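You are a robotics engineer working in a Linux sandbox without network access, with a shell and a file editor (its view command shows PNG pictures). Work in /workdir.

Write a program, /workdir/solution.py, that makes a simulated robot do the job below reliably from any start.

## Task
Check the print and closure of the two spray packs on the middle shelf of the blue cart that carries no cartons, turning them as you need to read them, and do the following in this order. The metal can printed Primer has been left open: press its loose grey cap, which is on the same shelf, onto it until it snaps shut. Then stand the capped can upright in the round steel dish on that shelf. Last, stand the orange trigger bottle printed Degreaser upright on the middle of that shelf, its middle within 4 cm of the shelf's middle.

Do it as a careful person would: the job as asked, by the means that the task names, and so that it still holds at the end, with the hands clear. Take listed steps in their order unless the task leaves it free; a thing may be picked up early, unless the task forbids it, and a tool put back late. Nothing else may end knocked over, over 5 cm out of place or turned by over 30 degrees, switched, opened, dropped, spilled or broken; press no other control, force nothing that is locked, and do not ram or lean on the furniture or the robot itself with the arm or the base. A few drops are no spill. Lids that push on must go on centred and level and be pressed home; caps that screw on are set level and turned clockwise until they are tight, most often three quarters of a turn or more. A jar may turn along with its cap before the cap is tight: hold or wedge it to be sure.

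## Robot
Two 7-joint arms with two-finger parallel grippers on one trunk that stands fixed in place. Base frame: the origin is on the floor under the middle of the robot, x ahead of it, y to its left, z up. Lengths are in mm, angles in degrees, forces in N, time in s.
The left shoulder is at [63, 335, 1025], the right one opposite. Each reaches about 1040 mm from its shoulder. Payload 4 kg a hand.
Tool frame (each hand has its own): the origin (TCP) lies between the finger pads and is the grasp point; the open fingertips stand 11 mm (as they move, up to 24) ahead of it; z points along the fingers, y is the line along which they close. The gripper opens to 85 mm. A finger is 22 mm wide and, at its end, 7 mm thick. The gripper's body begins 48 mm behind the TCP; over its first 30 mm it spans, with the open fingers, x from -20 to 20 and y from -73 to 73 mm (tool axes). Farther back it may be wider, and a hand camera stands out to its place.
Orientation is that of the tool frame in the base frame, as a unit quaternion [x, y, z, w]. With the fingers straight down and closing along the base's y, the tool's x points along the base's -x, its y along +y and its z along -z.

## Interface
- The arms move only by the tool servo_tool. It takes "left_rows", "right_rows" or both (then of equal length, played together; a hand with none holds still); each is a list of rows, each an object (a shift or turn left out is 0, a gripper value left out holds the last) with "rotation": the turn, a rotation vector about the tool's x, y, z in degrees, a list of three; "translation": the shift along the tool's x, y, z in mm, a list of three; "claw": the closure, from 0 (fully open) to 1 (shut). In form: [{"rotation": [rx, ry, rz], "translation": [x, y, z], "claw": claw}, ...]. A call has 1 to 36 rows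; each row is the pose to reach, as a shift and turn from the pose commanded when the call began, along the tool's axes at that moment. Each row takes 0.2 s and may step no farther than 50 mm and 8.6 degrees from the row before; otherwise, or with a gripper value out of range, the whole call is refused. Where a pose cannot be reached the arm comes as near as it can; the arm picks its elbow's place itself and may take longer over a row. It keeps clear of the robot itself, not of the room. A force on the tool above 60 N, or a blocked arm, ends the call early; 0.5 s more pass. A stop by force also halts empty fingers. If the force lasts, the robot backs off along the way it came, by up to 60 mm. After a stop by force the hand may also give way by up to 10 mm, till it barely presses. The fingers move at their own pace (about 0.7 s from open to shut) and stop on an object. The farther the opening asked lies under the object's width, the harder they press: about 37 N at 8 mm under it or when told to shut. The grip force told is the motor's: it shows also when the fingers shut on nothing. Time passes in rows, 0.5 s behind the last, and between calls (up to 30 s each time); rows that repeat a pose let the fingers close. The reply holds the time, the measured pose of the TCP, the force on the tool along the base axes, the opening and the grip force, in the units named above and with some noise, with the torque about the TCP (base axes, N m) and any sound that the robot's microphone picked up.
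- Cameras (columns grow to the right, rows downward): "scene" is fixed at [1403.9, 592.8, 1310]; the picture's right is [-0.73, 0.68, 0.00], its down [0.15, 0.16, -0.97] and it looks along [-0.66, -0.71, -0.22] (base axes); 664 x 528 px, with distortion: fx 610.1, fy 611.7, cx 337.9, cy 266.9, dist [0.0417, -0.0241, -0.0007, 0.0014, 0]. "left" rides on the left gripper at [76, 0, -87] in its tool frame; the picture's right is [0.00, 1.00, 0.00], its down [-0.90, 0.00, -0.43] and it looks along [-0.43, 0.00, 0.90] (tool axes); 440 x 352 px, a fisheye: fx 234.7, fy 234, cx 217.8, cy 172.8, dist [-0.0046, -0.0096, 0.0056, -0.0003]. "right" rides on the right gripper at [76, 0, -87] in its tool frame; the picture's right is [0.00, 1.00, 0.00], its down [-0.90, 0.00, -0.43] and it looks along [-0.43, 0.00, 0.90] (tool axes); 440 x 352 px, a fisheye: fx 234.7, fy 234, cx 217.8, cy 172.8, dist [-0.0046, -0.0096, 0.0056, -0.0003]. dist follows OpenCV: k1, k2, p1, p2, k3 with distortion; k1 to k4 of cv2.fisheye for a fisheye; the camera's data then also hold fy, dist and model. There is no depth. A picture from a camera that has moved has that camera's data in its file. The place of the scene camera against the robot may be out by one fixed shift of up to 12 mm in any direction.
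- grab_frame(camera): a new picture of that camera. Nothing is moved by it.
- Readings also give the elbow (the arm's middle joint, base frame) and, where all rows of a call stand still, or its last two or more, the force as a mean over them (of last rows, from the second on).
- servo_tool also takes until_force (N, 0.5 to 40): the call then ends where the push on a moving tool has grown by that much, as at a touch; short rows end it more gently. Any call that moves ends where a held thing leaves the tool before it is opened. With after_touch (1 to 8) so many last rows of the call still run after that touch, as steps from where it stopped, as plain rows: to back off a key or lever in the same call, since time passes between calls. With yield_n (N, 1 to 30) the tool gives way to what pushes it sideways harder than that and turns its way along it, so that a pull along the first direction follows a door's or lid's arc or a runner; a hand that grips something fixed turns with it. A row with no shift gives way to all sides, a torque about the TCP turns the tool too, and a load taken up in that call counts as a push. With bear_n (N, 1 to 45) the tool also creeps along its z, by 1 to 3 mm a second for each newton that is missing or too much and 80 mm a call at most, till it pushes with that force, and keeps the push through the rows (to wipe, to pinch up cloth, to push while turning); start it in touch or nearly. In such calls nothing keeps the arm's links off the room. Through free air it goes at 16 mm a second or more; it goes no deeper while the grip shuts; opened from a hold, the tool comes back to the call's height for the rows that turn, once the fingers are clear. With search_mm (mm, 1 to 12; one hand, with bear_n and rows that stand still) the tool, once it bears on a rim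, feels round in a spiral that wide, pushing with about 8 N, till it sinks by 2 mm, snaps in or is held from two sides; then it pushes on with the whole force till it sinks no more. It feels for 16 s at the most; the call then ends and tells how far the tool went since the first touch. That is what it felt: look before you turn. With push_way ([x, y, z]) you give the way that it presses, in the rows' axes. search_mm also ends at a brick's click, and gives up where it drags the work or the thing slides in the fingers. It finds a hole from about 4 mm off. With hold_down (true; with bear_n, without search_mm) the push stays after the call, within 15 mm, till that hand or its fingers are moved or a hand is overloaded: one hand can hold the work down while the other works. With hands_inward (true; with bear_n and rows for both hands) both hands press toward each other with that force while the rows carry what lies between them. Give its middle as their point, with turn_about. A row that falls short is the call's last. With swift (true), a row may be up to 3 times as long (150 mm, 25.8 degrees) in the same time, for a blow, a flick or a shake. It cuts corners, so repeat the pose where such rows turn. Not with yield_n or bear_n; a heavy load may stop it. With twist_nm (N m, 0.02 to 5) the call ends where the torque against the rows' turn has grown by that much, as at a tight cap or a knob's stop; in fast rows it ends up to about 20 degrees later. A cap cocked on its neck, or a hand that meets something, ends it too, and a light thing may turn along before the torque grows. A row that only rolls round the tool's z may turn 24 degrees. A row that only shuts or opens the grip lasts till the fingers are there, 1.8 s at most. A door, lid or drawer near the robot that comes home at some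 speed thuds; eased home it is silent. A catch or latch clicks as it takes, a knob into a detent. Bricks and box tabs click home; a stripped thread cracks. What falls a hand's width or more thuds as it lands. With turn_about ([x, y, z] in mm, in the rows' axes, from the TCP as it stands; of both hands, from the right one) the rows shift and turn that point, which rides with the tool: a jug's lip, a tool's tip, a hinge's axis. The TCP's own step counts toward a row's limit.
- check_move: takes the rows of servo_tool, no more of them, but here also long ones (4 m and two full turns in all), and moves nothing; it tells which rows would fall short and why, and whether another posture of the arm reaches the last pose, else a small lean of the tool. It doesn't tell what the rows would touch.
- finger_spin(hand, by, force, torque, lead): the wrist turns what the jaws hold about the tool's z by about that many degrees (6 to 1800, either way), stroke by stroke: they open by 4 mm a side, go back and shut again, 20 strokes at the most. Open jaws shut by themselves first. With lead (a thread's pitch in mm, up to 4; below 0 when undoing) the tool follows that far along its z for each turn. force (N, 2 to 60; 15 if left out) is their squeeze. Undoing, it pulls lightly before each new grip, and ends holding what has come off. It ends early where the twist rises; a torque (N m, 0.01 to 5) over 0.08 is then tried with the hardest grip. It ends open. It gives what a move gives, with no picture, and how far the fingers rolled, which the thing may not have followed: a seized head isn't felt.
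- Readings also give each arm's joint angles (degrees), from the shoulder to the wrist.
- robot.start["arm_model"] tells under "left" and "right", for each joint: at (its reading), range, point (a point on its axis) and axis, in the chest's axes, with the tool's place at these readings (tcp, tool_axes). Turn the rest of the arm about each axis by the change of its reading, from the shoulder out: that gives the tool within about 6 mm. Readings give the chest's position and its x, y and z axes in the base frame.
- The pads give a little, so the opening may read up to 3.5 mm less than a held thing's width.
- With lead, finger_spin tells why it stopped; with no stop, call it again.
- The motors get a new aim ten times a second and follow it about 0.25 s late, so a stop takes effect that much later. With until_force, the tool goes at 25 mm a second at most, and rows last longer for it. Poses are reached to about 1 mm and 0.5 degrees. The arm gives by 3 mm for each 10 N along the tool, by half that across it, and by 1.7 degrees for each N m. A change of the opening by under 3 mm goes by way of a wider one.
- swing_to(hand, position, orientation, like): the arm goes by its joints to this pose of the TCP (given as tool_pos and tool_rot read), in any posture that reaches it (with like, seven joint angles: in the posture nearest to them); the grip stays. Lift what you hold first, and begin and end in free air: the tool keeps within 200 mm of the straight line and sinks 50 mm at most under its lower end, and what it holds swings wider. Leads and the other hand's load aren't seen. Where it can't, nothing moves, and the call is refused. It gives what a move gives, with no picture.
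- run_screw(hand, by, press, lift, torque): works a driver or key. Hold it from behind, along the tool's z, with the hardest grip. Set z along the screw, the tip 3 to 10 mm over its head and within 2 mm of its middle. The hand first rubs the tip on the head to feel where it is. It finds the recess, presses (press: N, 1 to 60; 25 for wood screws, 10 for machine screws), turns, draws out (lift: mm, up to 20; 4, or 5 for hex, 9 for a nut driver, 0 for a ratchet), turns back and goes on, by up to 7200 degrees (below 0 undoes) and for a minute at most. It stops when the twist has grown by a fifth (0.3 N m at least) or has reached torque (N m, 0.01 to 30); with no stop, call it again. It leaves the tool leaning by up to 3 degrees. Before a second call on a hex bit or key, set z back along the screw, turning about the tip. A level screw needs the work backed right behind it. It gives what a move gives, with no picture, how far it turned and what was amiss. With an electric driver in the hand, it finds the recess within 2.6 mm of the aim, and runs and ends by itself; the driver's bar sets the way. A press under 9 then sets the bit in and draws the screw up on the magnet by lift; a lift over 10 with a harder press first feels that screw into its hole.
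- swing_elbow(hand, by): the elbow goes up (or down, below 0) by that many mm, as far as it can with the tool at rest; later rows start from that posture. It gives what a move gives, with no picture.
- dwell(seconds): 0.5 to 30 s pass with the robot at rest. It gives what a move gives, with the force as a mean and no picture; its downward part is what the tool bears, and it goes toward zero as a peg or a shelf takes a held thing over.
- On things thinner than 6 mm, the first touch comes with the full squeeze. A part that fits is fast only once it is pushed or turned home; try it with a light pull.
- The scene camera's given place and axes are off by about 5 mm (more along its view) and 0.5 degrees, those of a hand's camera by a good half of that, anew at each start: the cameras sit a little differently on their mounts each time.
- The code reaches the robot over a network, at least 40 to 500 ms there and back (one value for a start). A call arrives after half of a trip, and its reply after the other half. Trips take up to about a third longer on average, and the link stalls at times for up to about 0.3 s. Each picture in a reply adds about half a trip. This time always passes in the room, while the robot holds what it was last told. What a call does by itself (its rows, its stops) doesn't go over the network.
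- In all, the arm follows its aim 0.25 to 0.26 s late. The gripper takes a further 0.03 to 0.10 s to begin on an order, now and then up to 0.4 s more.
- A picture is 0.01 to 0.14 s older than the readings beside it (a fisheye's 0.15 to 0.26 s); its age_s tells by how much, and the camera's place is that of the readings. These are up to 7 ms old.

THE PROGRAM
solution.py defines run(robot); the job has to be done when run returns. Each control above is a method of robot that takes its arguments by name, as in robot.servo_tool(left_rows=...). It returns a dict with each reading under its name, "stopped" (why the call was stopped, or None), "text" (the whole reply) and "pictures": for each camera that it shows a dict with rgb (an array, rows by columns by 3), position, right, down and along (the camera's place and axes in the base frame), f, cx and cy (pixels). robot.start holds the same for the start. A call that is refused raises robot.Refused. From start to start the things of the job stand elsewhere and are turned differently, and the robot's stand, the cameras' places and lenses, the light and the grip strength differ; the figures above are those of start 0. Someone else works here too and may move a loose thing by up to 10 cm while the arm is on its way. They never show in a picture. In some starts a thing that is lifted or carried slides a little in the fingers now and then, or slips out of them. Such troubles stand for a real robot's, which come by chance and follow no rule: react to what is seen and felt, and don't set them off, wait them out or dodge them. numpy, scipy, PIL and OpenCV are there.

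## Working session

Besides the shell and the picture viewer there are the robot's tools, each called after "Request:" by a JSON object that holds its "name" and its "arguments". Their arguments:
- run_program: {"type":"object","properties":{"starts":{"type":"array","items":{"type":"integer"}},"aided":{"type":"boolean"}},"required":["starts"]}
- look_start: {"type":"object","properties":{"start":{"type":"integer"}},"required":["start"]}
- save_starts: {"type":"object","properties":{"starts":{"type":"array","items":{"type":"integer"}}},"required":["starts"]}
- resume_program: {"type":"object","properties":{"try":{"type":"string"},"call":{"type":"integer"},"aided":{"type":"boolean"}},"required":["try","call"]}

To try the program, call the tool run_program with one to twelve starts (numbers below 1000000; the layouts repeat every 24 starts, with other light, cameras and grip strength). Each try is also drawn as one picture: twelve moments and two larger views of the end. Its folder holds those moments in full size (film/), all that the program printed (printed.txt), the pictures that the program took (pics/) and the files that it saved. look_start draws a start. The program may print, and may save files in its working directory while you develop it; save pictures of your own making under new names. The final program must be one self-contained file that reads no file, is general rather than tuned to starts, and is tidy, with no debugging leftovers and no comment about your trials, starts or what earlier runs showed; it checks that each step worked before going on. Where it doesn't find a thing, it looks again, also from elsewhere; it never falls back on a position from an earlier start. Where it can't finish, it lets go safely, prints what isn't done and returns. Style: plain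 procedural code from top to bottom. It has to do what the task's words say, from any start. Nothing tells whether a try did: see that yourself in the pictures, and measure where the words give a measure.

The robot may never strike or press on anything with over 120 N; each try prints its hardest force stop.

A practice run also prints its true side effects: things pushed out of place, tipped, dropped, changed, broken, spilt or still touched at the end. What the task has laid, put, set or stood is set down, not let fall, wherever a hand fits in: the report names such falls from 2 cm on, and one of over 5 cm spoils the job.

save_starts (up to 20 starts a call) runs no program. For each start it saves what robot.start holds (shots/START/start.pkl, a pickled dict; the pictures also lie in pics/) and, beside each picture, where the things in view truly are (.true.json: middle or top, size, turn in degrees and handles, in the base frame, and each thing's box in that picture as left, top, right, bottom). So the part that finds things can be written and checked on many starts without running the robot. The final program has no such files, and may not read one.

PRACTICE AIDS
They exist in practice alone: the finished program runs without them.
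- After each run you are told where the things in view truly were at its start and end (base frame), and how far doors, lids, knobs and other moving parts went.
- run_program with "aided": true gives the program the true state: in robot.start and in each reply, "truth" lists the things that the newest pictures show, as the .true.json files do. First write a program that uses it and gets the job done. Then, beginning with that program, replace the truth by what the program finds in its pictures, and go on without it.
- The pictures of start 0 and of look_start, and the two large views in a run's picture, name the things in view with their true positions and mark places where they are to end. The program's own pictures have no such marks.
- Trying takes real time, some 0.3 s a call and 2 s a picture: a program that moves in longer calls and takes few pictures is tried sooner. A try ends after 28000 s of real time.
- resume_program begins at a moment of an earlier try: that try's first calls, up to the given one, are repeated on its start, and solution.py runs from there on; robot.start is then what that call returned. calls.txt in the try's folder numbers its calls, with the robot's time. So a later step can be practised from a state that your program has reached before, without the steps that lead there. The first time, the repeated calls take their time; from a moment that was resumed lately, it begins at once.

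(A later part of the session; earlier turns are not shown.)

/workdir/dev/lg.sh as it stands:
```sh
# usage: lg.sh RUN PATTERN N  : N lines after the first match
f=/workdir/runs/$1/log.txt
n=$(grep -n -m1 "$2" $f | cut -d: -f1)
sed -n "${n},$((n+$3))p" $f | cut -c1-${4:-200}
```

Request:
{"name": "run_program", "arguments": {"starts": [25,26,27,29,30,31,33,36,38,39,41,42], "aided": true}}

```text
start 25: the program ran to its end; ended at 213 s after 118 calls; force stops 0; side effects: none; picture: runs/016_start25/film.png
truly, at the start (base frame, mm): spray can middle [737.0, 1.0, 974.0], turned -90.0 degrees; dish top [765.0, -136.0, 899.0], turned -90.0 degrees; degreaser bottle middle [920.0, 126.0, 997.0], turned -90.0 degrees; left blue cart middle shelf top [885.0, -24.0, 885.0], turned -100.0 degrees
truly, at the end (base frame, mm): spray can middle [765.0, -136.0, 988.0], turned -92.0 degrees; dish top [765.0, -136.0, 899.0], turned -90.0 degrees; degreaser bottle middle [881.0, -20.0, 997.0], turned -97.0 degrees; left blue cart middle shelf top [885.0, -24.0, 885.0], turned -100.0 degrees; lid middle [765.0, -136.0, 1072.0], turned -92.0 degrees; steel parts dish middle [765.0, -136.0, 906.0], turned -90.0 degrees; degreaser bottle trigger middle [885.0, 10.0, 1065.0], turned to -0.0 degrees (shut 0.0, open 20.0); left blue cart middle [885.0, -24.0, 702.0], turned -100.0 degrees
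truly, parts that move: degreaser bottle trigger turns from 0 (shut) to 20 (open) degrees: -0 at the start, -0 to -0 on the way, -0 at the end
Next: press the cap onto the can
Next: stand the can in the dish
Trouble: the can did not come to stand where it should
Next: stand the can in the dish
Next: stand the bottle on the middle of the shelf
Done: the can is capped and stands in the dish, the bottle stands on the middle of the shelf.

start 26: the program ran to its end; ended at 199 s after 96 calls; force stops 0; side effects: none; picture: runs/016_start26/film.png
truly, at the start (base frame, mm): spray can middle [787.0, -89.0, 974.0], turned -90.0 degrees; dish top [815.0, -225.0, 899.0], turned -90.0 degrees; degreaser bottle middle [970.0, 37.0, 997.0], turned -90.0 degrees; left blue cart middle shelf top [935.0, -114.0, 885.0], turned -100.0 degrees
truly, at the end (base frame, mm): spray can middle [817.0, -227.0, 988.0], turned -96.0 degrees; dish top [815.0, -226.0, 899.0], turned -90.0 degrees; degreaser bottle middle [932.0, -109.0, 997.0], turned -99.0 degrees; left blue cart middle shelf top [935.0, -114.0, 885.0], turned -100.0 degrees; lid middle [817.0, -227.0, 1072.0], turned -94.0 degrees; steel parts dish middle [815.0, -226.0, 906.0], turned -90.0 degrees; degreaser bottle trigger middle [936.0, -78.0, 1065.0], turned to -0.0 degrees (shut 0.0, open 20.0); left blue cart middle [935.0, -114.0, 702.0], turned -100.0 degrees
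truly, parts that move: degreaser bottle trigger turns from 0 (shut) to 20 (open) degrees: -0 at the start, -0 to -0 on the way, -0 at the end
Next: press the cap onto the can
Next: stand the can in the dish
Next: stand the bottle on the middle of the shelf
Done: the can is capped and stands in the dish, the bottle stands on the middle of the shelf.

start 27: the program ran to its end; ended at 162 s after 100 calls; force stops 0; side effects: none; picture: runs/016_start27/film.png
truly, at the start (base frame, mm): spray can middle [787.0, -200.0, 974.0], turned -90.0 degrees; dish top [815.0, -337.0, 899.0], turned -90.0 degrees; degreaser bottle middle [970.0, -75.0, 997.0], turned -90.0 degrees; left blue cart middle shelf top [935.0, -225.0, 885.0], turned -100.0 degrees
truly, at the end (base frame, mm): spray can middle [816.0, -337.0, 988.0], turned -95.0 degrees; dish top [815.0, -337.0, 899.0], turned -90.0 degrees; degreaser bottle middle [933.0, -215.0, 997.0], turned -98.0 degrees; left blue cart middle shelf top [935.0, -225.0, 885.0], turned -100.0 degrees; lid middle [816.0, -337.0, 1072.0], turned -95.0 degrees; steel parts dish middle [815.0, -337.0, 906.0], turned -90.0 degrees; degreaser bottle trigger middle [937.0, -185.0, 1065.0], turned to -0.0 degrees (shut 0.0, open 20.0); left blue cart middle [935.0, -225.0, 702.0], turned -100.0 degrees
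truly, parts that move: degreaser bottle trigger turns from 0 (shut) to 20 (open) degrees: -0 at the start, -0 to -0 on the way, -0 at the end
Next: press the cap onto the can
Next: stand the can in the dish
Next: stand the bottle on the middle of the shelf
Done: the can is capped and stands in the dish, the bottle stands on the middle of the shelf.

start 29: the program ran to its end; ended at 217 s after 135 calls; force stops 0; side effects: none; picture: runs/016_start29/film.png
truly, at the start (base frame, mm): spray can middle [822.0, -17.0, 974.0], turned -90.0 degrees; dish top [850.0, -154.0, 899.0], turned -90.0 degrees; degreaser bottle middle [1005.0, 108.0, 997.0], turned -90.0 degrees; left blue cart middle shelf top [970.0, -42.0, 885.0], turned -100.0 degrees
truly, at the end (base frame, mm): spray can middle [849.0, -154.0, 988.0], turned -108.0 degrees; dish top [850.0, -154.0, 899.0], turned -90.0 degrees; degreaser bottle middle [949.0, -30.0, 997.0], turned -104.0 degrees; left blue cart middle shelf top [970.0, -42.0, 885.0], turned -100.0 degrees; lid middle [849.0, -154.0, 1072.0], turned -106.0 degrees; steel parts dish middle [850.0, -154.0, 906.0], turned -90.0 degrees; degreaser bottle trigger middle [957.0, 0.0, 1065.0], turned to -0.0 degrees (shut 0.0, open 20.0); left blue cart middle [970.0, -42.0, 702.0], turned -100.0 degrees
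truly, parts that move: degreaser bottle trigger turns from 0 (shut) to 20 (open) degrees: -0 at the start, -0 to -0 on the way, -0 at the end
Next: press the cap onto the can
Next: stand the can in the dish
Trouble: not found standing on the shelf: dish
Next: stand the bottle on the middle of the shelf
Trouble: not found standing on the shelf: dish
Next: stand the bottle on the middle of the shelf
Trouble: the bottle did not come to stand where it should
Done: the can is capped and stands in the dish, the bottle stands on the middle of the shelf.

start 30: the program ran to its end; ended at 180 s after 96 calls; force stops 0; side effects: none; picture: runs/016_start30/film.png
truly, at the start (base frame, mm): spray can middle [787.0, 49.0, 974.0], turned -90.0 degrees; dish top [815.0, -88.0, 899.0], turned -90.0 degrees; degreaser bottle middle [970.0, 174.0, 997.0], turned -90.0 degrees; left blue cart middle shelf top [935.0, 24.0, 885.0], turned -100.0 degrees
truly, at the end (base frame, mm): spray can middle [813.0, -84.0, 988.0], turned -92.0 degrees; dish top [815.0, -88.0, 899.0], turned -90.0 degrees; degreaser bottle middle [945.0, 31.0, 997.0], turned -106.0 degrees; left blue cart middle shelf top [935.0, 24.0, 885.0], turned -100.0 degrees; lid middle [813.0, -84.0, 1072.0], turned -90.0 degrees; degreaser bottle trigger middle [954.0, 60.0, 1065.0], turned to -0.0 degrees (shut 0.0, open 20.0); steel parts dish middle [815.0, -88.0, 906.0], turned -90.0 degrees
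truly, parts that move: degreaser bottle trigger turns from 0 (shut) to 20 (open) degrees: -0 at the start, -0 to -0 on the way, -0 at the end
Next: press the cap onto the can
Next: stand the can in the dish
Next: stand the bottle on the middle of the shelf
Done: the can is capped and stands in the dish, the bottle stands on the middle of the shelf.

start 31: the program ran to its end; ended at 251 s after 133 calls; force stops 0; side effects: none; picture: runs/016_start31/film.png
truly, at the start (base frame, mm): spray can middle [666.0, -17.0, 974.0], turned -90.0 degrees; dish top [694.0, -153.0, 899.0], turned -90.0 degrees; degreaser bottle middle [849.0, 109.0, 997.0], turned -90.0 degrees; left blue cart middle shelf top [814.0, -42.0, 885.0], turned -100.0 degrees; lid middle [679.0, 100.0, 911.0], turned -90.0 degrees; steel parts dish middle [694.0, -153.0, 906.0], turned -90.0 degrees
truly, at the end (base frame, mm): spray can middle [695.0, -153.0, 988.0], turned -97.0 degrees; dish top [694.0, -154.0, 899.0], turned -90.0 degrees; degreaser bottle middle [852.0, 116.0, 997.0], turned -107.0 degrees; left blue cart middle shelf top [814.0, -42.0, 885.0], turned -100.0 degrees; lid middle [695.0, -153.0, 1072.0], turned -97.0 degrees; degreaser bottle trigger middle [861.0, 146.0, 1065.0], turned to -0.0 degrees (shut 0.0, open 20.0); steel parts dish middle [694.0, -154.0, 906.0], turned -90.0 degrees
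truly, parts that move: degreaser bottle trigger turns from 0 (shut) to 20 (open) degrees: -0 at the start, -0 to -0 on the way, -0 at the end
Next: press the cap onto the can
Next: stand the can in the dish
Next: stand the bottle on the middle of the shelf
Trouble: the bottle is not where it was
Trouble: not found standing on the shelf: cap
Next: stand the bottle on the middle of the shelf
Trouble: the bottle is not where it was
Next: stand the bottle on the middle of the shelf
Trouble: the bottle is not where it was
Next: stand the bottle on the middle of the shelf
Trouble: the bottle is not where it was
Not done: stand the bottle on the middle of the shelf

start 33: the program ran to its end; ended at 196 s after 103 calls; force stops 0; side effects: none; picture: runs/016_start33/film.png
truly, at the start (base frame, mm): spray can middle [677.0, 33.0, 974.0], turned -90.0 degrees; dish top [705.0, -104.0, 899.0], turned -90.0 degrees; degreaser bottle middle [860.0, 158.0, 997.0], turned -90.0 degrees; left blue cart middle shelf top [825.0, 8.0, 885.0], turned -100.0 degrees; lid middle [690.0, 150.0, 911.0], turned -90.0 degrees
truly, at the end (base frame, mm): spray can middle [706.0, -102.0, 988.0], turned -95.0 degrees; dish top [705.0, -104.0, 899.0], turned -90.0 degrees; degreaser bottle middle [824.0, 16.0, 997.0], turned -91.0 degrees; left blue cart middle shelf top [825.0, 8.0, 885.0], turned -100.0 degrees; lid middle [706.0, -102.0, 1072.0], turned -98.0 degrees; steel parts dish middle [705.0, -104.0, 906.0], turned -90.0 degrees; degreaser bottle trigger middle [825.0, 46.0, 1065.0], turned to -0.0 degrees (shut 0.0, open 20.0); left blue cart middle [825.0, 8.0, 702.0], turned -100.0 degrees
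truly, parts that move: degreaser bottle trigger turns from 0 (shut) to 20 (open) degrees: -0 at the start, -0 to -0 on the way, -0 at the end
Next: press the cap onto the can
Next: stand the can in the dish
Next: stand the bottle on the middle of the shelf
Done: the can is capped and stands in the dish, the bottle stands on the middle of the shelf.

start 36: the program ran to its end; ended at 182 s after 92 calls; force stops 0; side effects: none; picture: runs/016_start36/film.png
truly, at the start (base frame, mm): spray can middle [787.0, -160.0, 974.0], turned -90.0 degrees; dish top [815.0, -297.0, 899.0], turned -90.0 degrees; degreaser bottle middle [970.0, -35.0, 997.0], turned -90.0 degrees; left blue cart middle shelf top [935.0, -185.0, 885.0], turned -100.0 degrees
truly, at the end (base frame, mm): spray can middle [815.0, -297.0, 988.0], turned -90.0 degrees; dish top [815.0, -297.0, 899.0], turned -90.0 degrees; degreaser bottle middle [934.0, -178.0, 997.0], turned -101.0 degrees; left blue cart middle shelf top [935.0, -185.0, 885.0], turned -100.0 degrees; lid middle [815.0, -297.0, 1072.0], turned -88.0 degrees; steel parts dish middle [815.0, -297.0, 906.0], turned -90.0 degrees; degreaser bottle trigger middle [940.0, -148.0, 1065.0], turned to -0.0 degrees (shut 0.0, open 20.0); left blue cart middle [935.0, -185.0, 702.0], turned -100.0 degrees
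truly, parts that move: degreaser bottle trigger turns from 0 (shut) to 20 (open) degrees: -0 at the start, -0 to -0 on the way, -0 at the end
Next: press the cap onto the can
Next: stand the can in the dish
Next: stand the bottle on the middle of the shelf
Done: the can is capped and stands in the dish, the bottle stands on the middle of the shelf.

start 38: the program ran to its end; ended at 317 s after 173 calls; force stops 0; side effects: none; picture: runs/016_start38/film.png
truly, at the start (base frame, mm): spray can middle [811.0, -67.0, 974.0], turned -90.0 degrees; dish top [839.0, -204.0, 899.0], turned -90.0 degrees; degreaser bottle middle [994.0, 58.0, 997.0], turned -90.0 degrees
truly, at the end (base frame, mm): spray can middle [838.0, -200.0, 988.0], turned -114.0 degrees; dish top [839.0, -204.0, 899.0], turned -90.0 degrees; degreaser bottle middle [939.0, -80.0, 997.0], turned -110.0 degrees; degreaser bottle trigger middle [949.0, -51.0, 1065.0], turned to -0.0 degrees (shut 0.0, open 20.0); lid middle [838.0, -200.0, 1072.0], turned -108.0 degrees; steel parts dish middle [839.0, -204.0, 906.0], turned -90.0 degrees
truly, parts that move: degreaser bottle trigger turns from 0 (shut) to 20 (open) degrees: -0 at the start, -0 to -0 on the way, -0 at the end
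Next: press the cap onto the can
Next: stand the can in the dish
Next: stand the bottle on the middle of the shelf
Trouble: not found standing on the shelf: dish
Trouble: not found standing on the shelf: dish
Trouble: not found standing on the shelf: dish
Trouble: not found standing on the shelf: dish
Next: stand the bottle on the middle of the shelf
Next: stand the bottle on the middle of the shelf
Trouble: not found standing on the shelf: dish
Done: the can is capped and stands in the dish, the bottle stands on the middle of the shelf.

start 39: the program ran to its end; ended at 175 s after 93 calls; force stops 0; side effects: none; picture: runs/016_start39/film.png
truly, at the start (base frame, mm): spray can middle [787.0, 109.0, 974.0], turned -90.0 degrees; dish top [815.0, -28.0, 899.0], turned -90.0 degrees; degreaser bottle middle [970.0, 234.0, 997.0], turned -90.0 degrees; left blue cart middle shelf top [935.0, 84.0, 885.0], turned -100.0 degrees
truly, at the end (base frame, mm): spray can middle [812.0, -24.0, 988.0], turned -90.0 degrees; dish top [815.0, -28.0, 899.0], turned -90.0 degrees; degreaser bottle middle [929.0, 94.0, 997.0], turned -96.0 degrees; left blue cart middle shelf top [935.0, 84.0, 885.0], turned -100.0 degrees; lid middle [812.0, -24.0, 1072.0], turned -89.0 degrees; steel parts dish middle [815.0, -28.0, 906.0], turned -90.0 degrees; degreaser bottle trigger middle [932.0, 124.0, 1065.0], turned to -0.0 degrees (shut 0.0, open 20.0); left blue cart middle [935.0, 84.0, 702.0], turned -100.0 degrees
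truly, parts that move: degreaser bottle trigger turns from 0 (shut) to 20 (open) degrees: -0 at the start, -0 to -0 on the way, -0 at the end
Next: press the cap onto the can
Next: stand the can in the dish
Next: stand the bottle on the middle of the shelf
Done: the can is capped and stands in the dish, the bottle stands on the middle of the shelf.

start 41: the program ran to its end; ended at 186 s after 94 calls; force stops 0; side effects: none; picture: runs/016_start41/film.png
truly, at the start (base frame, mm): spray can middle [787.0, 133.0, 974.0], turned -90.0 degrees; dish top [815.0, -4.0, 899.0], turned -90.0 degrees; degreaser bottle middle [970.0, 258.0, 997.0], turned -90.0 degrees; left blue cart middle shelf top [935.0, 108.0, 885.0], turned -100.0 degrees
truly, at the end (base frame, mm): spray can middle [813.0, -1.0, 988.0], turned -90.0 degrees; dish top [815.0, -4.0, 899.0], turned -90.0 degrees; degreaser bottle middle [931.0, 118.0, 997.0], turned -95.0 degrees; left blue cart middle shelf top [935.0, 108.0, 885.0], turned -100.0 degrees; lid middle [813.0, -1.0, 1072.0], turned -84.0 degrees; steel parts dish middle [815.0, -4.0, 906.0], turned -90.0 degrees; degreaser bottle trigger middle [933.0, 148.0, 1065.0], turned to -0.0 degrees (shut 0.0, open 20.0); left blue cart middle [935.0, 108.0, 702.0], turned -100.0 degrees
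truly, parts that move: degreaser bottle trigger turns from 0 (shut) to 20 (open) degrees: -0 at the start, -0 to -0 on the way, -0 at the end
Next: press the cap onto the can
Next: stand the can in the dish
Next: stand the bottle on the middle of the shelf
Done: the can is capped and stands in the dish, the bottle stands on the middle of the shelf.

start 42: the program ran to its end; ended at 300 s after 139 calls; force stops 0; side effects: dish was pushed out of place; picture: runs/016_start42/film.png
truly, at the start (base frame, mm): spray can middle [636.0, 83.0, 974.0], turned -90.0 degrees; dish top [664.0, -53.0, 899.0], turned -90.0 degrees; degreaser bottle middle [819.0, 209.0, 997.0], turned -90.0 degrees; left blue cart middle shelf top [784.0, 58.0, 885.0], turned -100.0 degrees; lid middle [649.0, 200.0, 911.0], turned -90.0 degrees; steel parts dish middle [664.0, -53.0, 906.0], turned -90.0 degrees
truly, at the end (base frame, mm): spray can middle [636.0, 0.0, 974.0], turned -87.0 degrees; dish top [673.0, -119.0, 899.0], turned -86.0 degrees; degreaser bottle middle [819.0, 209.0, 997.0], turned -90.0 degrees; left blue cart middle shelf top [784.0, 58.0, 885.0], turned -100.0 degrees; lid middle [655.0, -12.0, 1057.0], turned -53.0 degrees; steel parts dish middle [673.0, -119.0, 906.0], turned -86.0 degrees
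truly, parts that move: degreaser bottle trigger turns from 0 (shut) to 20 (open) degrees: -0 at the start, -0 to -0 on the way, -0 at the end
Next: press the cap onto the can
Next: stand the can in the dish
Trouble: the can did not come to stand where it should
Trouble: not found standing on the shelf: can, dish
Trouble: not found standing on the shelf: can, dish
Trouble: not found standing on the shelf: can, dish, cap
Trouble: not found standing on the shelf: can, dish, cap
Trouble: not found standing on the shelf: can, dish
Trouble: not found standing on the shelf: can, dish
Trouble: not found standing on the shelf: can, dish
Trouble: not found standing on the shelf: can, dish, cap
Trouble: not found standing on the shelf: can, dish
Trouble: not found standing on the shelf: can, dish
Not done: stand the bottle on the middle of the shelf
```

```bash
cd /workdir; sh dev/lg.sh 016_start42 "Next: stand the can" 62 175; echo ======; sh dev/lg.sh 016_start25 "Next: stand the can" 42 175
```

```text
>>> Next: stand the can in the dish
      stance left can 155 [-147.4    1.7  885.     0. ] yaw 12 0.1s
      stance right can 139 [-147.4    1.7  885.     0. ] yaw 0 0.1s
      stance left can 53 [ -97.3 -129.7  899.     0. ] yaw 0 0.1s
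      stance right can 54 [ -97.3 -129.7  899.     0. ] yaw 0 0.1s
59 t139 r close_in/travel [-226.9    1.8  980.4    0.7    4.7] F [-0.7 -0.6  1.4] o 85.4 0.0 q [ 62  55  -9  91 -78 -85  34]  
   pic 18 call 60
      fit can [-148.8    1.3  885.     0. ] 0.61 err [-0.5  1.   0.   0. ]
      fit bottle [ 12.2 147.2 885.   90.6] 0.56 err [2.5 0.6 0.  0.6]
      fit dish [ -98.3 -129.8  885.     0. ] 0.54 err [0.6 0.4 0.  0. ]
61 t143 r pick_up/close_in [-186.     0.5  976.9    0.8    4.8] F [ 0.   0.1 -0.8] o 85.4 0.1 q [ 59  56  -7  89 -75 -81  35]  
   pic 19 call 62
      fit can [-149.3    1.3  885.     0. ] 0.55 err [-1.  1.  0.  0.]
63 t147 r pick_up/close_in [-146.8    2.1  973.3    0.8    4.8] F [ 0.3  0.4 -0.7] o 85.4 0.1 q [ 56  58  -6  86 -72 -77  36]  
64 t148 r close_in/settle [-145.1    0.7  972.4    0.2    5.1] F [ 0.2 -0.4  0.5] o 85.4 0.1 q [ 56  58  -6  86 -73 -77  37]  
   pic 20 call 65
      fit can [-147.9    1.5  885.     0. ] 0.53 err [0.4 1.3 0.  0. ]
66 t150 r close_in/set_opening [-145.2    0.6  972.6    0.2    5.1] F [-0.6 -0.4  1. ] o 65.3 26.1 q [ 56  58  -6  86 -73 -77  37]  
      hold [ -2.7   0.  -87.6   9.8] err [-0.6  0.2  0.   0. ]
67 t153 r pick_up/lift [-142.9    0.4 1040.5    0.2    5.1] F [-0.1 -0.5 -3.5] o 65.3 26.4 q [ 55  51  -6  85 -75 -75  44]  
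      TRUE cap [-146.2   -0.4 1100. ] yaw 0.0 tilt 0.0
   pic 21 call 68
      inhand 0.51
      hold [ -3.1   0.  -87.5   9.8] err [0.1 0.8 0.  0. ]
   pic 22 call 69
      fit bottle [ 10.7 147.3 885.   94.5] 0.54 err [1.  0.6 0.  4.5]
      stance right can 54 [ -98.3 -129.8  899.     0. ] yaw 0 0.1s
70 t160 r put_down/travel [ -95.7 -129.1 1051.6    0.2    4.8] F [ 0.4  4.5 12.1] o 66.0 26.1 q [ 45  41  -4 106 -63 -71  29]  {'heard': 'pop'}
      TRUE cap [-110.1 -130.1 1035. ] yaw 0.0 tilt 7.0
      TRUE dish [ -78.6 -193.6  885. ] yaw 0.0 tilt 0.0
   pic 23 call 71
      inhand 0.22
      hold [  7.4   0.  -80.6   9.8] err [ 30.1 -17.8  89.    0. ]
72 t162 r stand_can_in_dish/put_down [ -99.5 -131.6 1052.1    0.2    4.7] F [0.4 0.4 0.5] o 66.0 25.5 q [ 45  41  -4 107 -63 -71  28] stopped in row 5 (right hand): the force 
      TRUE cap [-113.7 -132.8 1036. ] yaw 0.0 tilt 7.0
   pic 24 call 73
      inhand 0.23
      hold [   5.8    0.  -105.2    9.8] err [ 26.8 -19.9  64.9   0. ]
>>> Trouble: the can did not come to stand where it should
74 t165 r recover/lift [-100.7 -130.6 1059.2    0.1    4.7] F [ 0.2  1.5 -0.5] o 66.0 26.0 q [ 45  40  -4 106 -64 -71  31]  
      TRUE cap [-115. -131. 1044.] yaw 0.0 tilt 5.0
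   pic 25 call 75
      inhand 0.17
76 t167 r <module>/recover [-100.  -130.3 1058.7    0.2    4.8] F [-0.1  0.5 -0.1] o 66.0 26.2 q [ 45  40  -4 106 -64 -70  31] stopped in row 2 (right hand): the force on the 
77 t168 r let_go/set_opening [-100.  -130.2 1058.7    0.     4.8] F [0.2 1.1 0.1] o 85.3 0.0 q [ 45  40  -4 106 -64 -70  31]  
      TRUE cap [-113.4 -128.6 1012. ] yaw 0.0 tilt 31.0
78 t171 r recover/let_go [-154.1 -131.7 1064.     0.1    4.8] F [0.7 0.8 0.2] o 85.3 0.0 q [ 50  38  -5 111 -68 -75  30]  
      TRUE cap [-141.7 -129.6 1015. ] yaw 0.0 tilt 37.0
      TRUE can [-140.3  -96.8  883. ] yaw 0.0 tilt 9.0
79 t172 r recover/let_go [-183.1 -132.7 1066.3    0.1    4.8] F [-0.6  0.  -0.2] o 85.3 0.0 q [ 53  36  -6 114 -71 -78  29]  
      TRUE cap [-114.9  -91.3 1014. ] yaw 0.0 tilt 29.0
      TRUE can [-135.5  -83.8  885. ] yaw 0.0 tilt 0.0
80 t175 r survey/travel [-330.9   -4.4 1044.2    0.4   24.6] F [-0.3 -0.2 -0.9] o 85.3 0.0 q [  65   38  -18   90 -101  -81   55]  
   pic 26 call 81
      cart [783.7  58.2   0.   -9.3] 0.52
      fit can [ -62.  -150.2  954.    -0.1] 0.25 err [ 73.7 -67.3  69.    0. ]
      fit can [-172.3  -82.7  885.     0. ] 0.30 err [-36.6   0.1   0.    0. ]
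      ^search 0.4s
      fit bottle [ 10.4 146.6 885.   89.7] 0.56 err [ 0.7 -0.   0.  -0.3]
      fit dish [ -55.5 -139.7  885.     0. ] 0.27 err [23.  53.9  0.   0. ]
      fit dish [  82.9 -169.7  885.     0. ] 0.41 err [161.4  23.9   0.    0. ]
      ^search 0.1s
      fit cap [ 223.3 -161.   885.     0. ] 0.37 err [ 338.2  -69.7 -129.     0. ]
======
>>> Next: stand the can in the dish
      stance left can 139 [-150.3   -3.2  885.     0. ] yaw 0 0.1s
      stance right can 139 [-150.3   -3.2  885.     0. ] yaw 0 0.1s
      stance left can 53 [ -98.8 -131.9  899.     0. ] yaw 0 0.1s
      stance right can 53 [ -98.8 -131.9  899.     0. ] yaw 0 0.1s
49 t95 l close_in/travel [-231.9   -3.9  980.6    0.4    5. ] F [-0.3  0.5 -0.5] o 85.3 0.2 q [ 18  55 -36 116 -29 -86  32]  
   pic 18 call 50
      fit can [-149.9   -2.8  885.     0. ] 0.49 err [-0.9 -0.9  0.   0. ]
      fit bottle [  8.2 142.8 885.   86.1] 0.56 err [-1.7 -2.8  0.  -3.9]
      fit dish [ -99.9 -131.1  885.     0. ] 0.56 err [-1.2  0.1  0.   0. ]
51 t98 l pick_up/close_in [-187.1   -2.7  976.7    0.4    5. ] F [-0.3  0.7  0.7] o 85.3 0.1 q [ 16  56 -35 109 -27 -80  34]  
   pic 19 call 52
      fit can [-148.8   -2.9  885.     0. ] 0.53 err [ 0.1 -1.1  0.   0. ]
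53 t101 l pick_up/close_in [-144.3   -3.   972.7    0.4    5. ] F [-0.7  0.  -0.2] o 85.3 0.0 q [ 16  58 -33 101 -26 -74  36]  
   pic 20 call 54
      fit can [-148.5   -3.3  885.     0. ] 0.49 err [ 0.5 -1.4  0.   0. ]
55 t103 l close_in/set_opening [-144.3   -2.6  972.6    0.3    4.5] F [0.4 1.1 0.3] o 65.0 19.6 q [ 16  59 -33 101 -25 -74  36]  
      hold [ -4.1  -0.  -87.6   9.7] err [0.3 0.2 0.  0. ]
56 t106 l pick_up/lift [-144.5   -3.2 1039.6    0.3    4.9] F [ 0.3 -0.2 -3. ] o 65.0 19.4 q [ 14  51 -35 101 -30 -68  40]  
      TRUE cap [-148.6   -3.9 1099. ] yaw 0.0 tilt 0.0
   pic 21 call 57
      inhand 0.50
      hold [ -3.5  -0.  -87.7   9.7] err [ 0.7 -0.4 -0.1  0. ]
   pic 22 call 58
      fit bottle [  8.7 142.9 885.   95.4] 0.57 err [-1.1 -2.7  0.   5.4]
      stance left can 53 [ -99.9 -131.1  899.     0. ] yaw 0 0.1s
59 t111 l put_down/travel [ -94.5 -130.7 1040.8    0.     4.8] F [ 0.3  0.5 -5.2] o 65.0 20.0 q [ 28  60 -35  76 -40 -63  54]  
      TRUE cap [ -98.7 -131.1 1100. ] yaw 0.0 tilt 0.0
   pic 23 call 60
      inhand 0.45
      hold [  -4.1   -0.  -108.2    9.7] err [  0.1   0.4 -20.4   0. ]
61 t116 l stand_can_in_dish/put_down [ -95.3 -131.   994.3    0.     4.8] F [ 0.1  0.3 -4.5] o 65.0 19.8 q [ 29  64 -33  76 -36 -65  49]  
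      TRUE cap [ -98.7 -131.1 1054. ] yaw 0.0 tilt 0.0
   pic 24 call 62
      inhand 0.42
      hold [  -4.4   -0.  -107.6    9.7] err [  0.    0.3 -20.3   0. ]
>>> Trouble: the can did not come to stand where it should
63 t119 l recover/lift [ -95.4 -131.  1060.2    0.     4.8] F [ 0.6  0.7 -3.7] o 65.0 20.2 q [ 28  58 -35  76 -41 -62  55]  
      TRUE cap [ -99.7 -131.3 1120. ] yaw 0.0 tilt 0.0
   pic 25 call 64
      inhand 0.48
      hold [  -4.    -0.  -108.4    9.7] err [  0.3   0.4 -20.2   0. ]
      stance left can 0 [-148.5   -3.3  885.     0. ] yaw 0 0.1s
```

```bash
cd /workdir; sh dev/lg.sh 016_start31 "Next: stand the bottle" 66 175
```

```text
>>> Next: stand the bottle on the middle of the shelf
      stance left bottle 1015 [  5.2 147.4 885.   93. ] yaw 0 0.1s
      stance right bottle 1221 [  5.2 147.4 885.   93. ] yaw 6 0.1s
      stance left bottle 42 [ -1.9   2.4 885.   93. ] yaw 0 0.1s
      stance right bottle 42 [ -1.9   2.4 885.   93. ] yaw 0 0.1s
73 t138 r use_hand/travel [-332.7   -1.5 1044.9    0.7   24.8] F [ 1.2  0.4 -0.1] o 84.8 0.0 q [ 50  31 -27 107 -94 -77  48]  
74 t142 r use_hand/swing [-425.2 -108.3 1339.6   49.5   -5. ] F [0.  0.6 0.7] o 84.8 0.0 q [ 67 -31  13 134 -38 -26  44]  
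75 t147 r use_hand/swing [-427.7 -733.5 1339.7  -49.8   -5. ] F [ 0.4 -0.8  0.4] o 84.8 0.0 q [-29 -30  15 134 -40 -28  46]  
76 t152 l use_hand/swing [-441.6   55.1 1340.   -26.6   -5.2] F [ 0.6 -0.1 -0.2] o 85.4 0.1 q [ 66 -31  13 134 -40 -27  46]  
77 t155 l use_hand/swing [-331.8   -0.7 1044.7    0.5   24.9] F [-1.   0.2 -0.2] o 85.4 0.0 q [ 25  24 -46 126 -73 -65  45]  
78 t159 l close_in/travel [ -79.4  147.2 1050.7    0.7    4.1] F [ 0.4  0.2 -0.2] o 85.4 0.1 q [  1  46 -32 109 -18 -63  30]  
   pic 26 call 79
      fit bottle [  9.8 147.9 885.   86.1] 0.57 err [ 0.1  1.3  0.  -3.9]
80 t161 l close_in/set_opening [ -79.5  146.6 1050.8    0.7    4.1] F [ 0.  -1.3  0.3] o 46.3 0.0 q [  1  46 -32 109 -18 -63  30]  
81 t163 l pick_up/close_in [ -32.   148.1 1047.2    0.7    4.1] F [-0.1  0.6 -0.9] o 46.3 0.0 q [  2  49 -30 100 -17 -57  31]  
   pic 27 call 82
      fit bottle [ 15.6 148.7 885.   95.4] 0.44 err [6.  2.1 0.  5.4]
83 t166 l pick_up/close_in [  15.8  148.8 1044.6    0.7    4.1] F [-0.7 -0.4  0.5] o 46.3 0.1 q [  3  53 -30  90 -17 -51  34]  
      TRUE bottle [  7.3 150.4 885. ] yaw 78.0 tilt 0.0
   pic 28 call 84
      fit bottle [  8.3 153.2 885.   78.6] 0.23 err [1.  2.7 0.  0.6]
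>>> Trouble: the bottle is not where it was
85 t169 l recover/let_go [ -38.9  149.1 1048.7    0.7    4.1] F [0.3 0.  0.3] o 46.3 0.1 q [  2  48 -30 101 -17 -58  31]  
86 t170 l let_go/set_opening [ -38.8  149.  1048.7    0.7    4.1] F [ 0.7 -0.3 -0.1] o 85.0 0.1 q [  2  48 -30 101 -17 -58  31]  
87 t172 l recover/let_go [ -69.2  148.7 1051.     0.7    4.1] F [ 0.2 -0.5 -0.3] o 85.0 0.0 q [  1  46 -32 107 -17 -62  30]  
88 t175 l survey/travel [-333.3    0.9 1043.9    0.2   25. ] F [0.1 0.  0.1] o 85.0 0.0 q [ 25  23 -45 126 -73 -64  44]  
   pic 29 call 89
      cart [813.1 -39.9   0.  -10.1] 0.50
      fit can [ -99.8 -127.5  899.    -6. ] 0.44 err [-1.9  2.4  0.   0. ]
      fit bottle [  4.8 150.  885.   79.2] 0.54 err [-2.4 -0.4  0.   1.2]
      fit dish [ -99.1 -127.6  885.     0. ] 0.38 err [-0.3  3.5  0.   0. ]
      fit dish [ -99.  -127.7  885.     0. ] 0.38 err [-0.3  3.5  0.   0. ]
      ^search 0.2s
      fit cap [ 85.2 202.8 885.    0. ] 0.23 err [ 183.1  332.8 -161.     0. ]
      ^search 0.1s
90 t179 l survey/travel [-333.5  121.1 1044.4  -30.6   24.9] F [0.6 0.3 0.8] o 85.0 0.1 q [-57  32 -81 137   2 -22  34]  
   pic 30 call 91
      cart [813.7 -41.2   0.  -10. ] 0.55
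      fit dish [ -99.  -126.6  885.     0. ] 0.43 err [-0.3  4.5  0.   0. ]
      fit dish [ -99.1 -126.6  885.     0. ] 0.43 err [-0.3  4.5  0.   0. ]
      ^search 0.1s
      fit cap [215.9 130.  885.    0. ] 0.21 err [ 313.8  260.  -161.     0. ]
      ^search 0.1s
92 t183 l survey/travel [-331.7 -118.6 1044.8   15.4   25.1] F [ 0.7  0.  -0.1] o 85.0 0.0 q [ 49  40 -40  95 -89 -88  53]  
   pic 31 call 93
      cart [814.3 -38.    0.   -9.7] 0.52
      fit dish [ -99.6 -126.8  885.     0. ] 0.46 err [-0.9  4.3  0.   0. ]
      fit cap [ 294.2 -179.7  885.     0. ] 0.37 err [ 392.1  -49.7 -161.     0. ]
      ^search 0.2s
>>> Trouble: not found standing on the shelf: cap
94 t186 l survey/travel [-331.1    4.1 1045.3   -0.1   24.8] F [-0.4  0.6  0.3] o 85.0 0.1 q [ 24  23 -45 127 -72 -63  44]  
   pic 32 call 95
      cart [812.4 -40.5   0.  -10. ] 0.48
      fit can [-104.  -125.7  899.    -6. ] 0.45 err [-6.1  4.2  0.   0. ]
      fit bottle [  3.  149.4 885.   79.2] 0.56 err [-4.2 -1.   0.   1.2]
      fit dish [ -98.9 -127.3  885.     0. ] 0.49 err [-0.2  3.9  0.   0. ]
>>> Next: stand the bottle on the middle of the shelf
      stance left bottle 1165 [  3.  149.4 885.   79.2] yaw 0 0.1s
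      stance right bottle 1333 [  3.  149.4 885.   79.2] yaw 18 0.1s
      stance left bottle 42 [ -1.8   1.2 885.   79.2] yaw 0 0.1s
      stance right bottle 42 [ -1.8   1.2 885.   79.2] yaw 0 0.1s
96 t190 l close_in/travel [ -82.5  149.6 1050.     0.     3.9] F [ 0.7  0.1 -0.4] o 85.0 0.1 q [  1  45 -31 110 -16 -63  28]  
   pic 33 call 97
      fit bottle [  8.6 152.  885.   78.9] 0.59 err [1.3 1.6 0.  0.9]
98 t192 l close_in/set_opening [ -82.8  149.4 1050.2   -0.2    3.9] F [ 1.1  0.3 -0.7] o 46.5 0.1 q [  1  45 -31 110 -16 -63  28]  
99 t194 l pick_up/close_in [ -34.3  152.9 1047.4   -0.2    3.9] F [-0.1  0.3  0.2] o 46.5 0.0 q [  1  49 -30 100 -15 -57  30]  
   pic 34 call 100
```

```bash
cd /workdir; ls; ls dev; wc -l dev/p*.py
```

```text
__pycache__
dev
pics
runs
shots
solution.py
start0
base.py
data.py
e1.py
e2.py
e3.py
e4.py
e5.py
e6.py
e7.py
ed.py
final.py
g1.py
g2.py
k1.py
k2.py
k3.py
k4.py
lg.sh
lib.py
make.sh
mont.py
p1_head.py
p2_see.py
p2b_cart.py
p3_plan.py
p4_move.py
p5_job.py
p9_dev.py
rect.py
show.sh
st.py
sv.py
t1.py
t10.py
t2.py
t3.py
t4.py
t5.py
t6.py
t7.py
t8.py
t9.py
v1.py
v2.py
v3.py
v4.py
x1.py
xb.py
xm.sh
   31 dev/p1_head.py
  201 dev/p2_see.py
   63 dev/p2b_cart.py
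  105 dev/p3_plan.py
  183 dev/p4_move.py
  391 dev/p5_job.py
   68 dev/p9_dev.py
 1042 total
```

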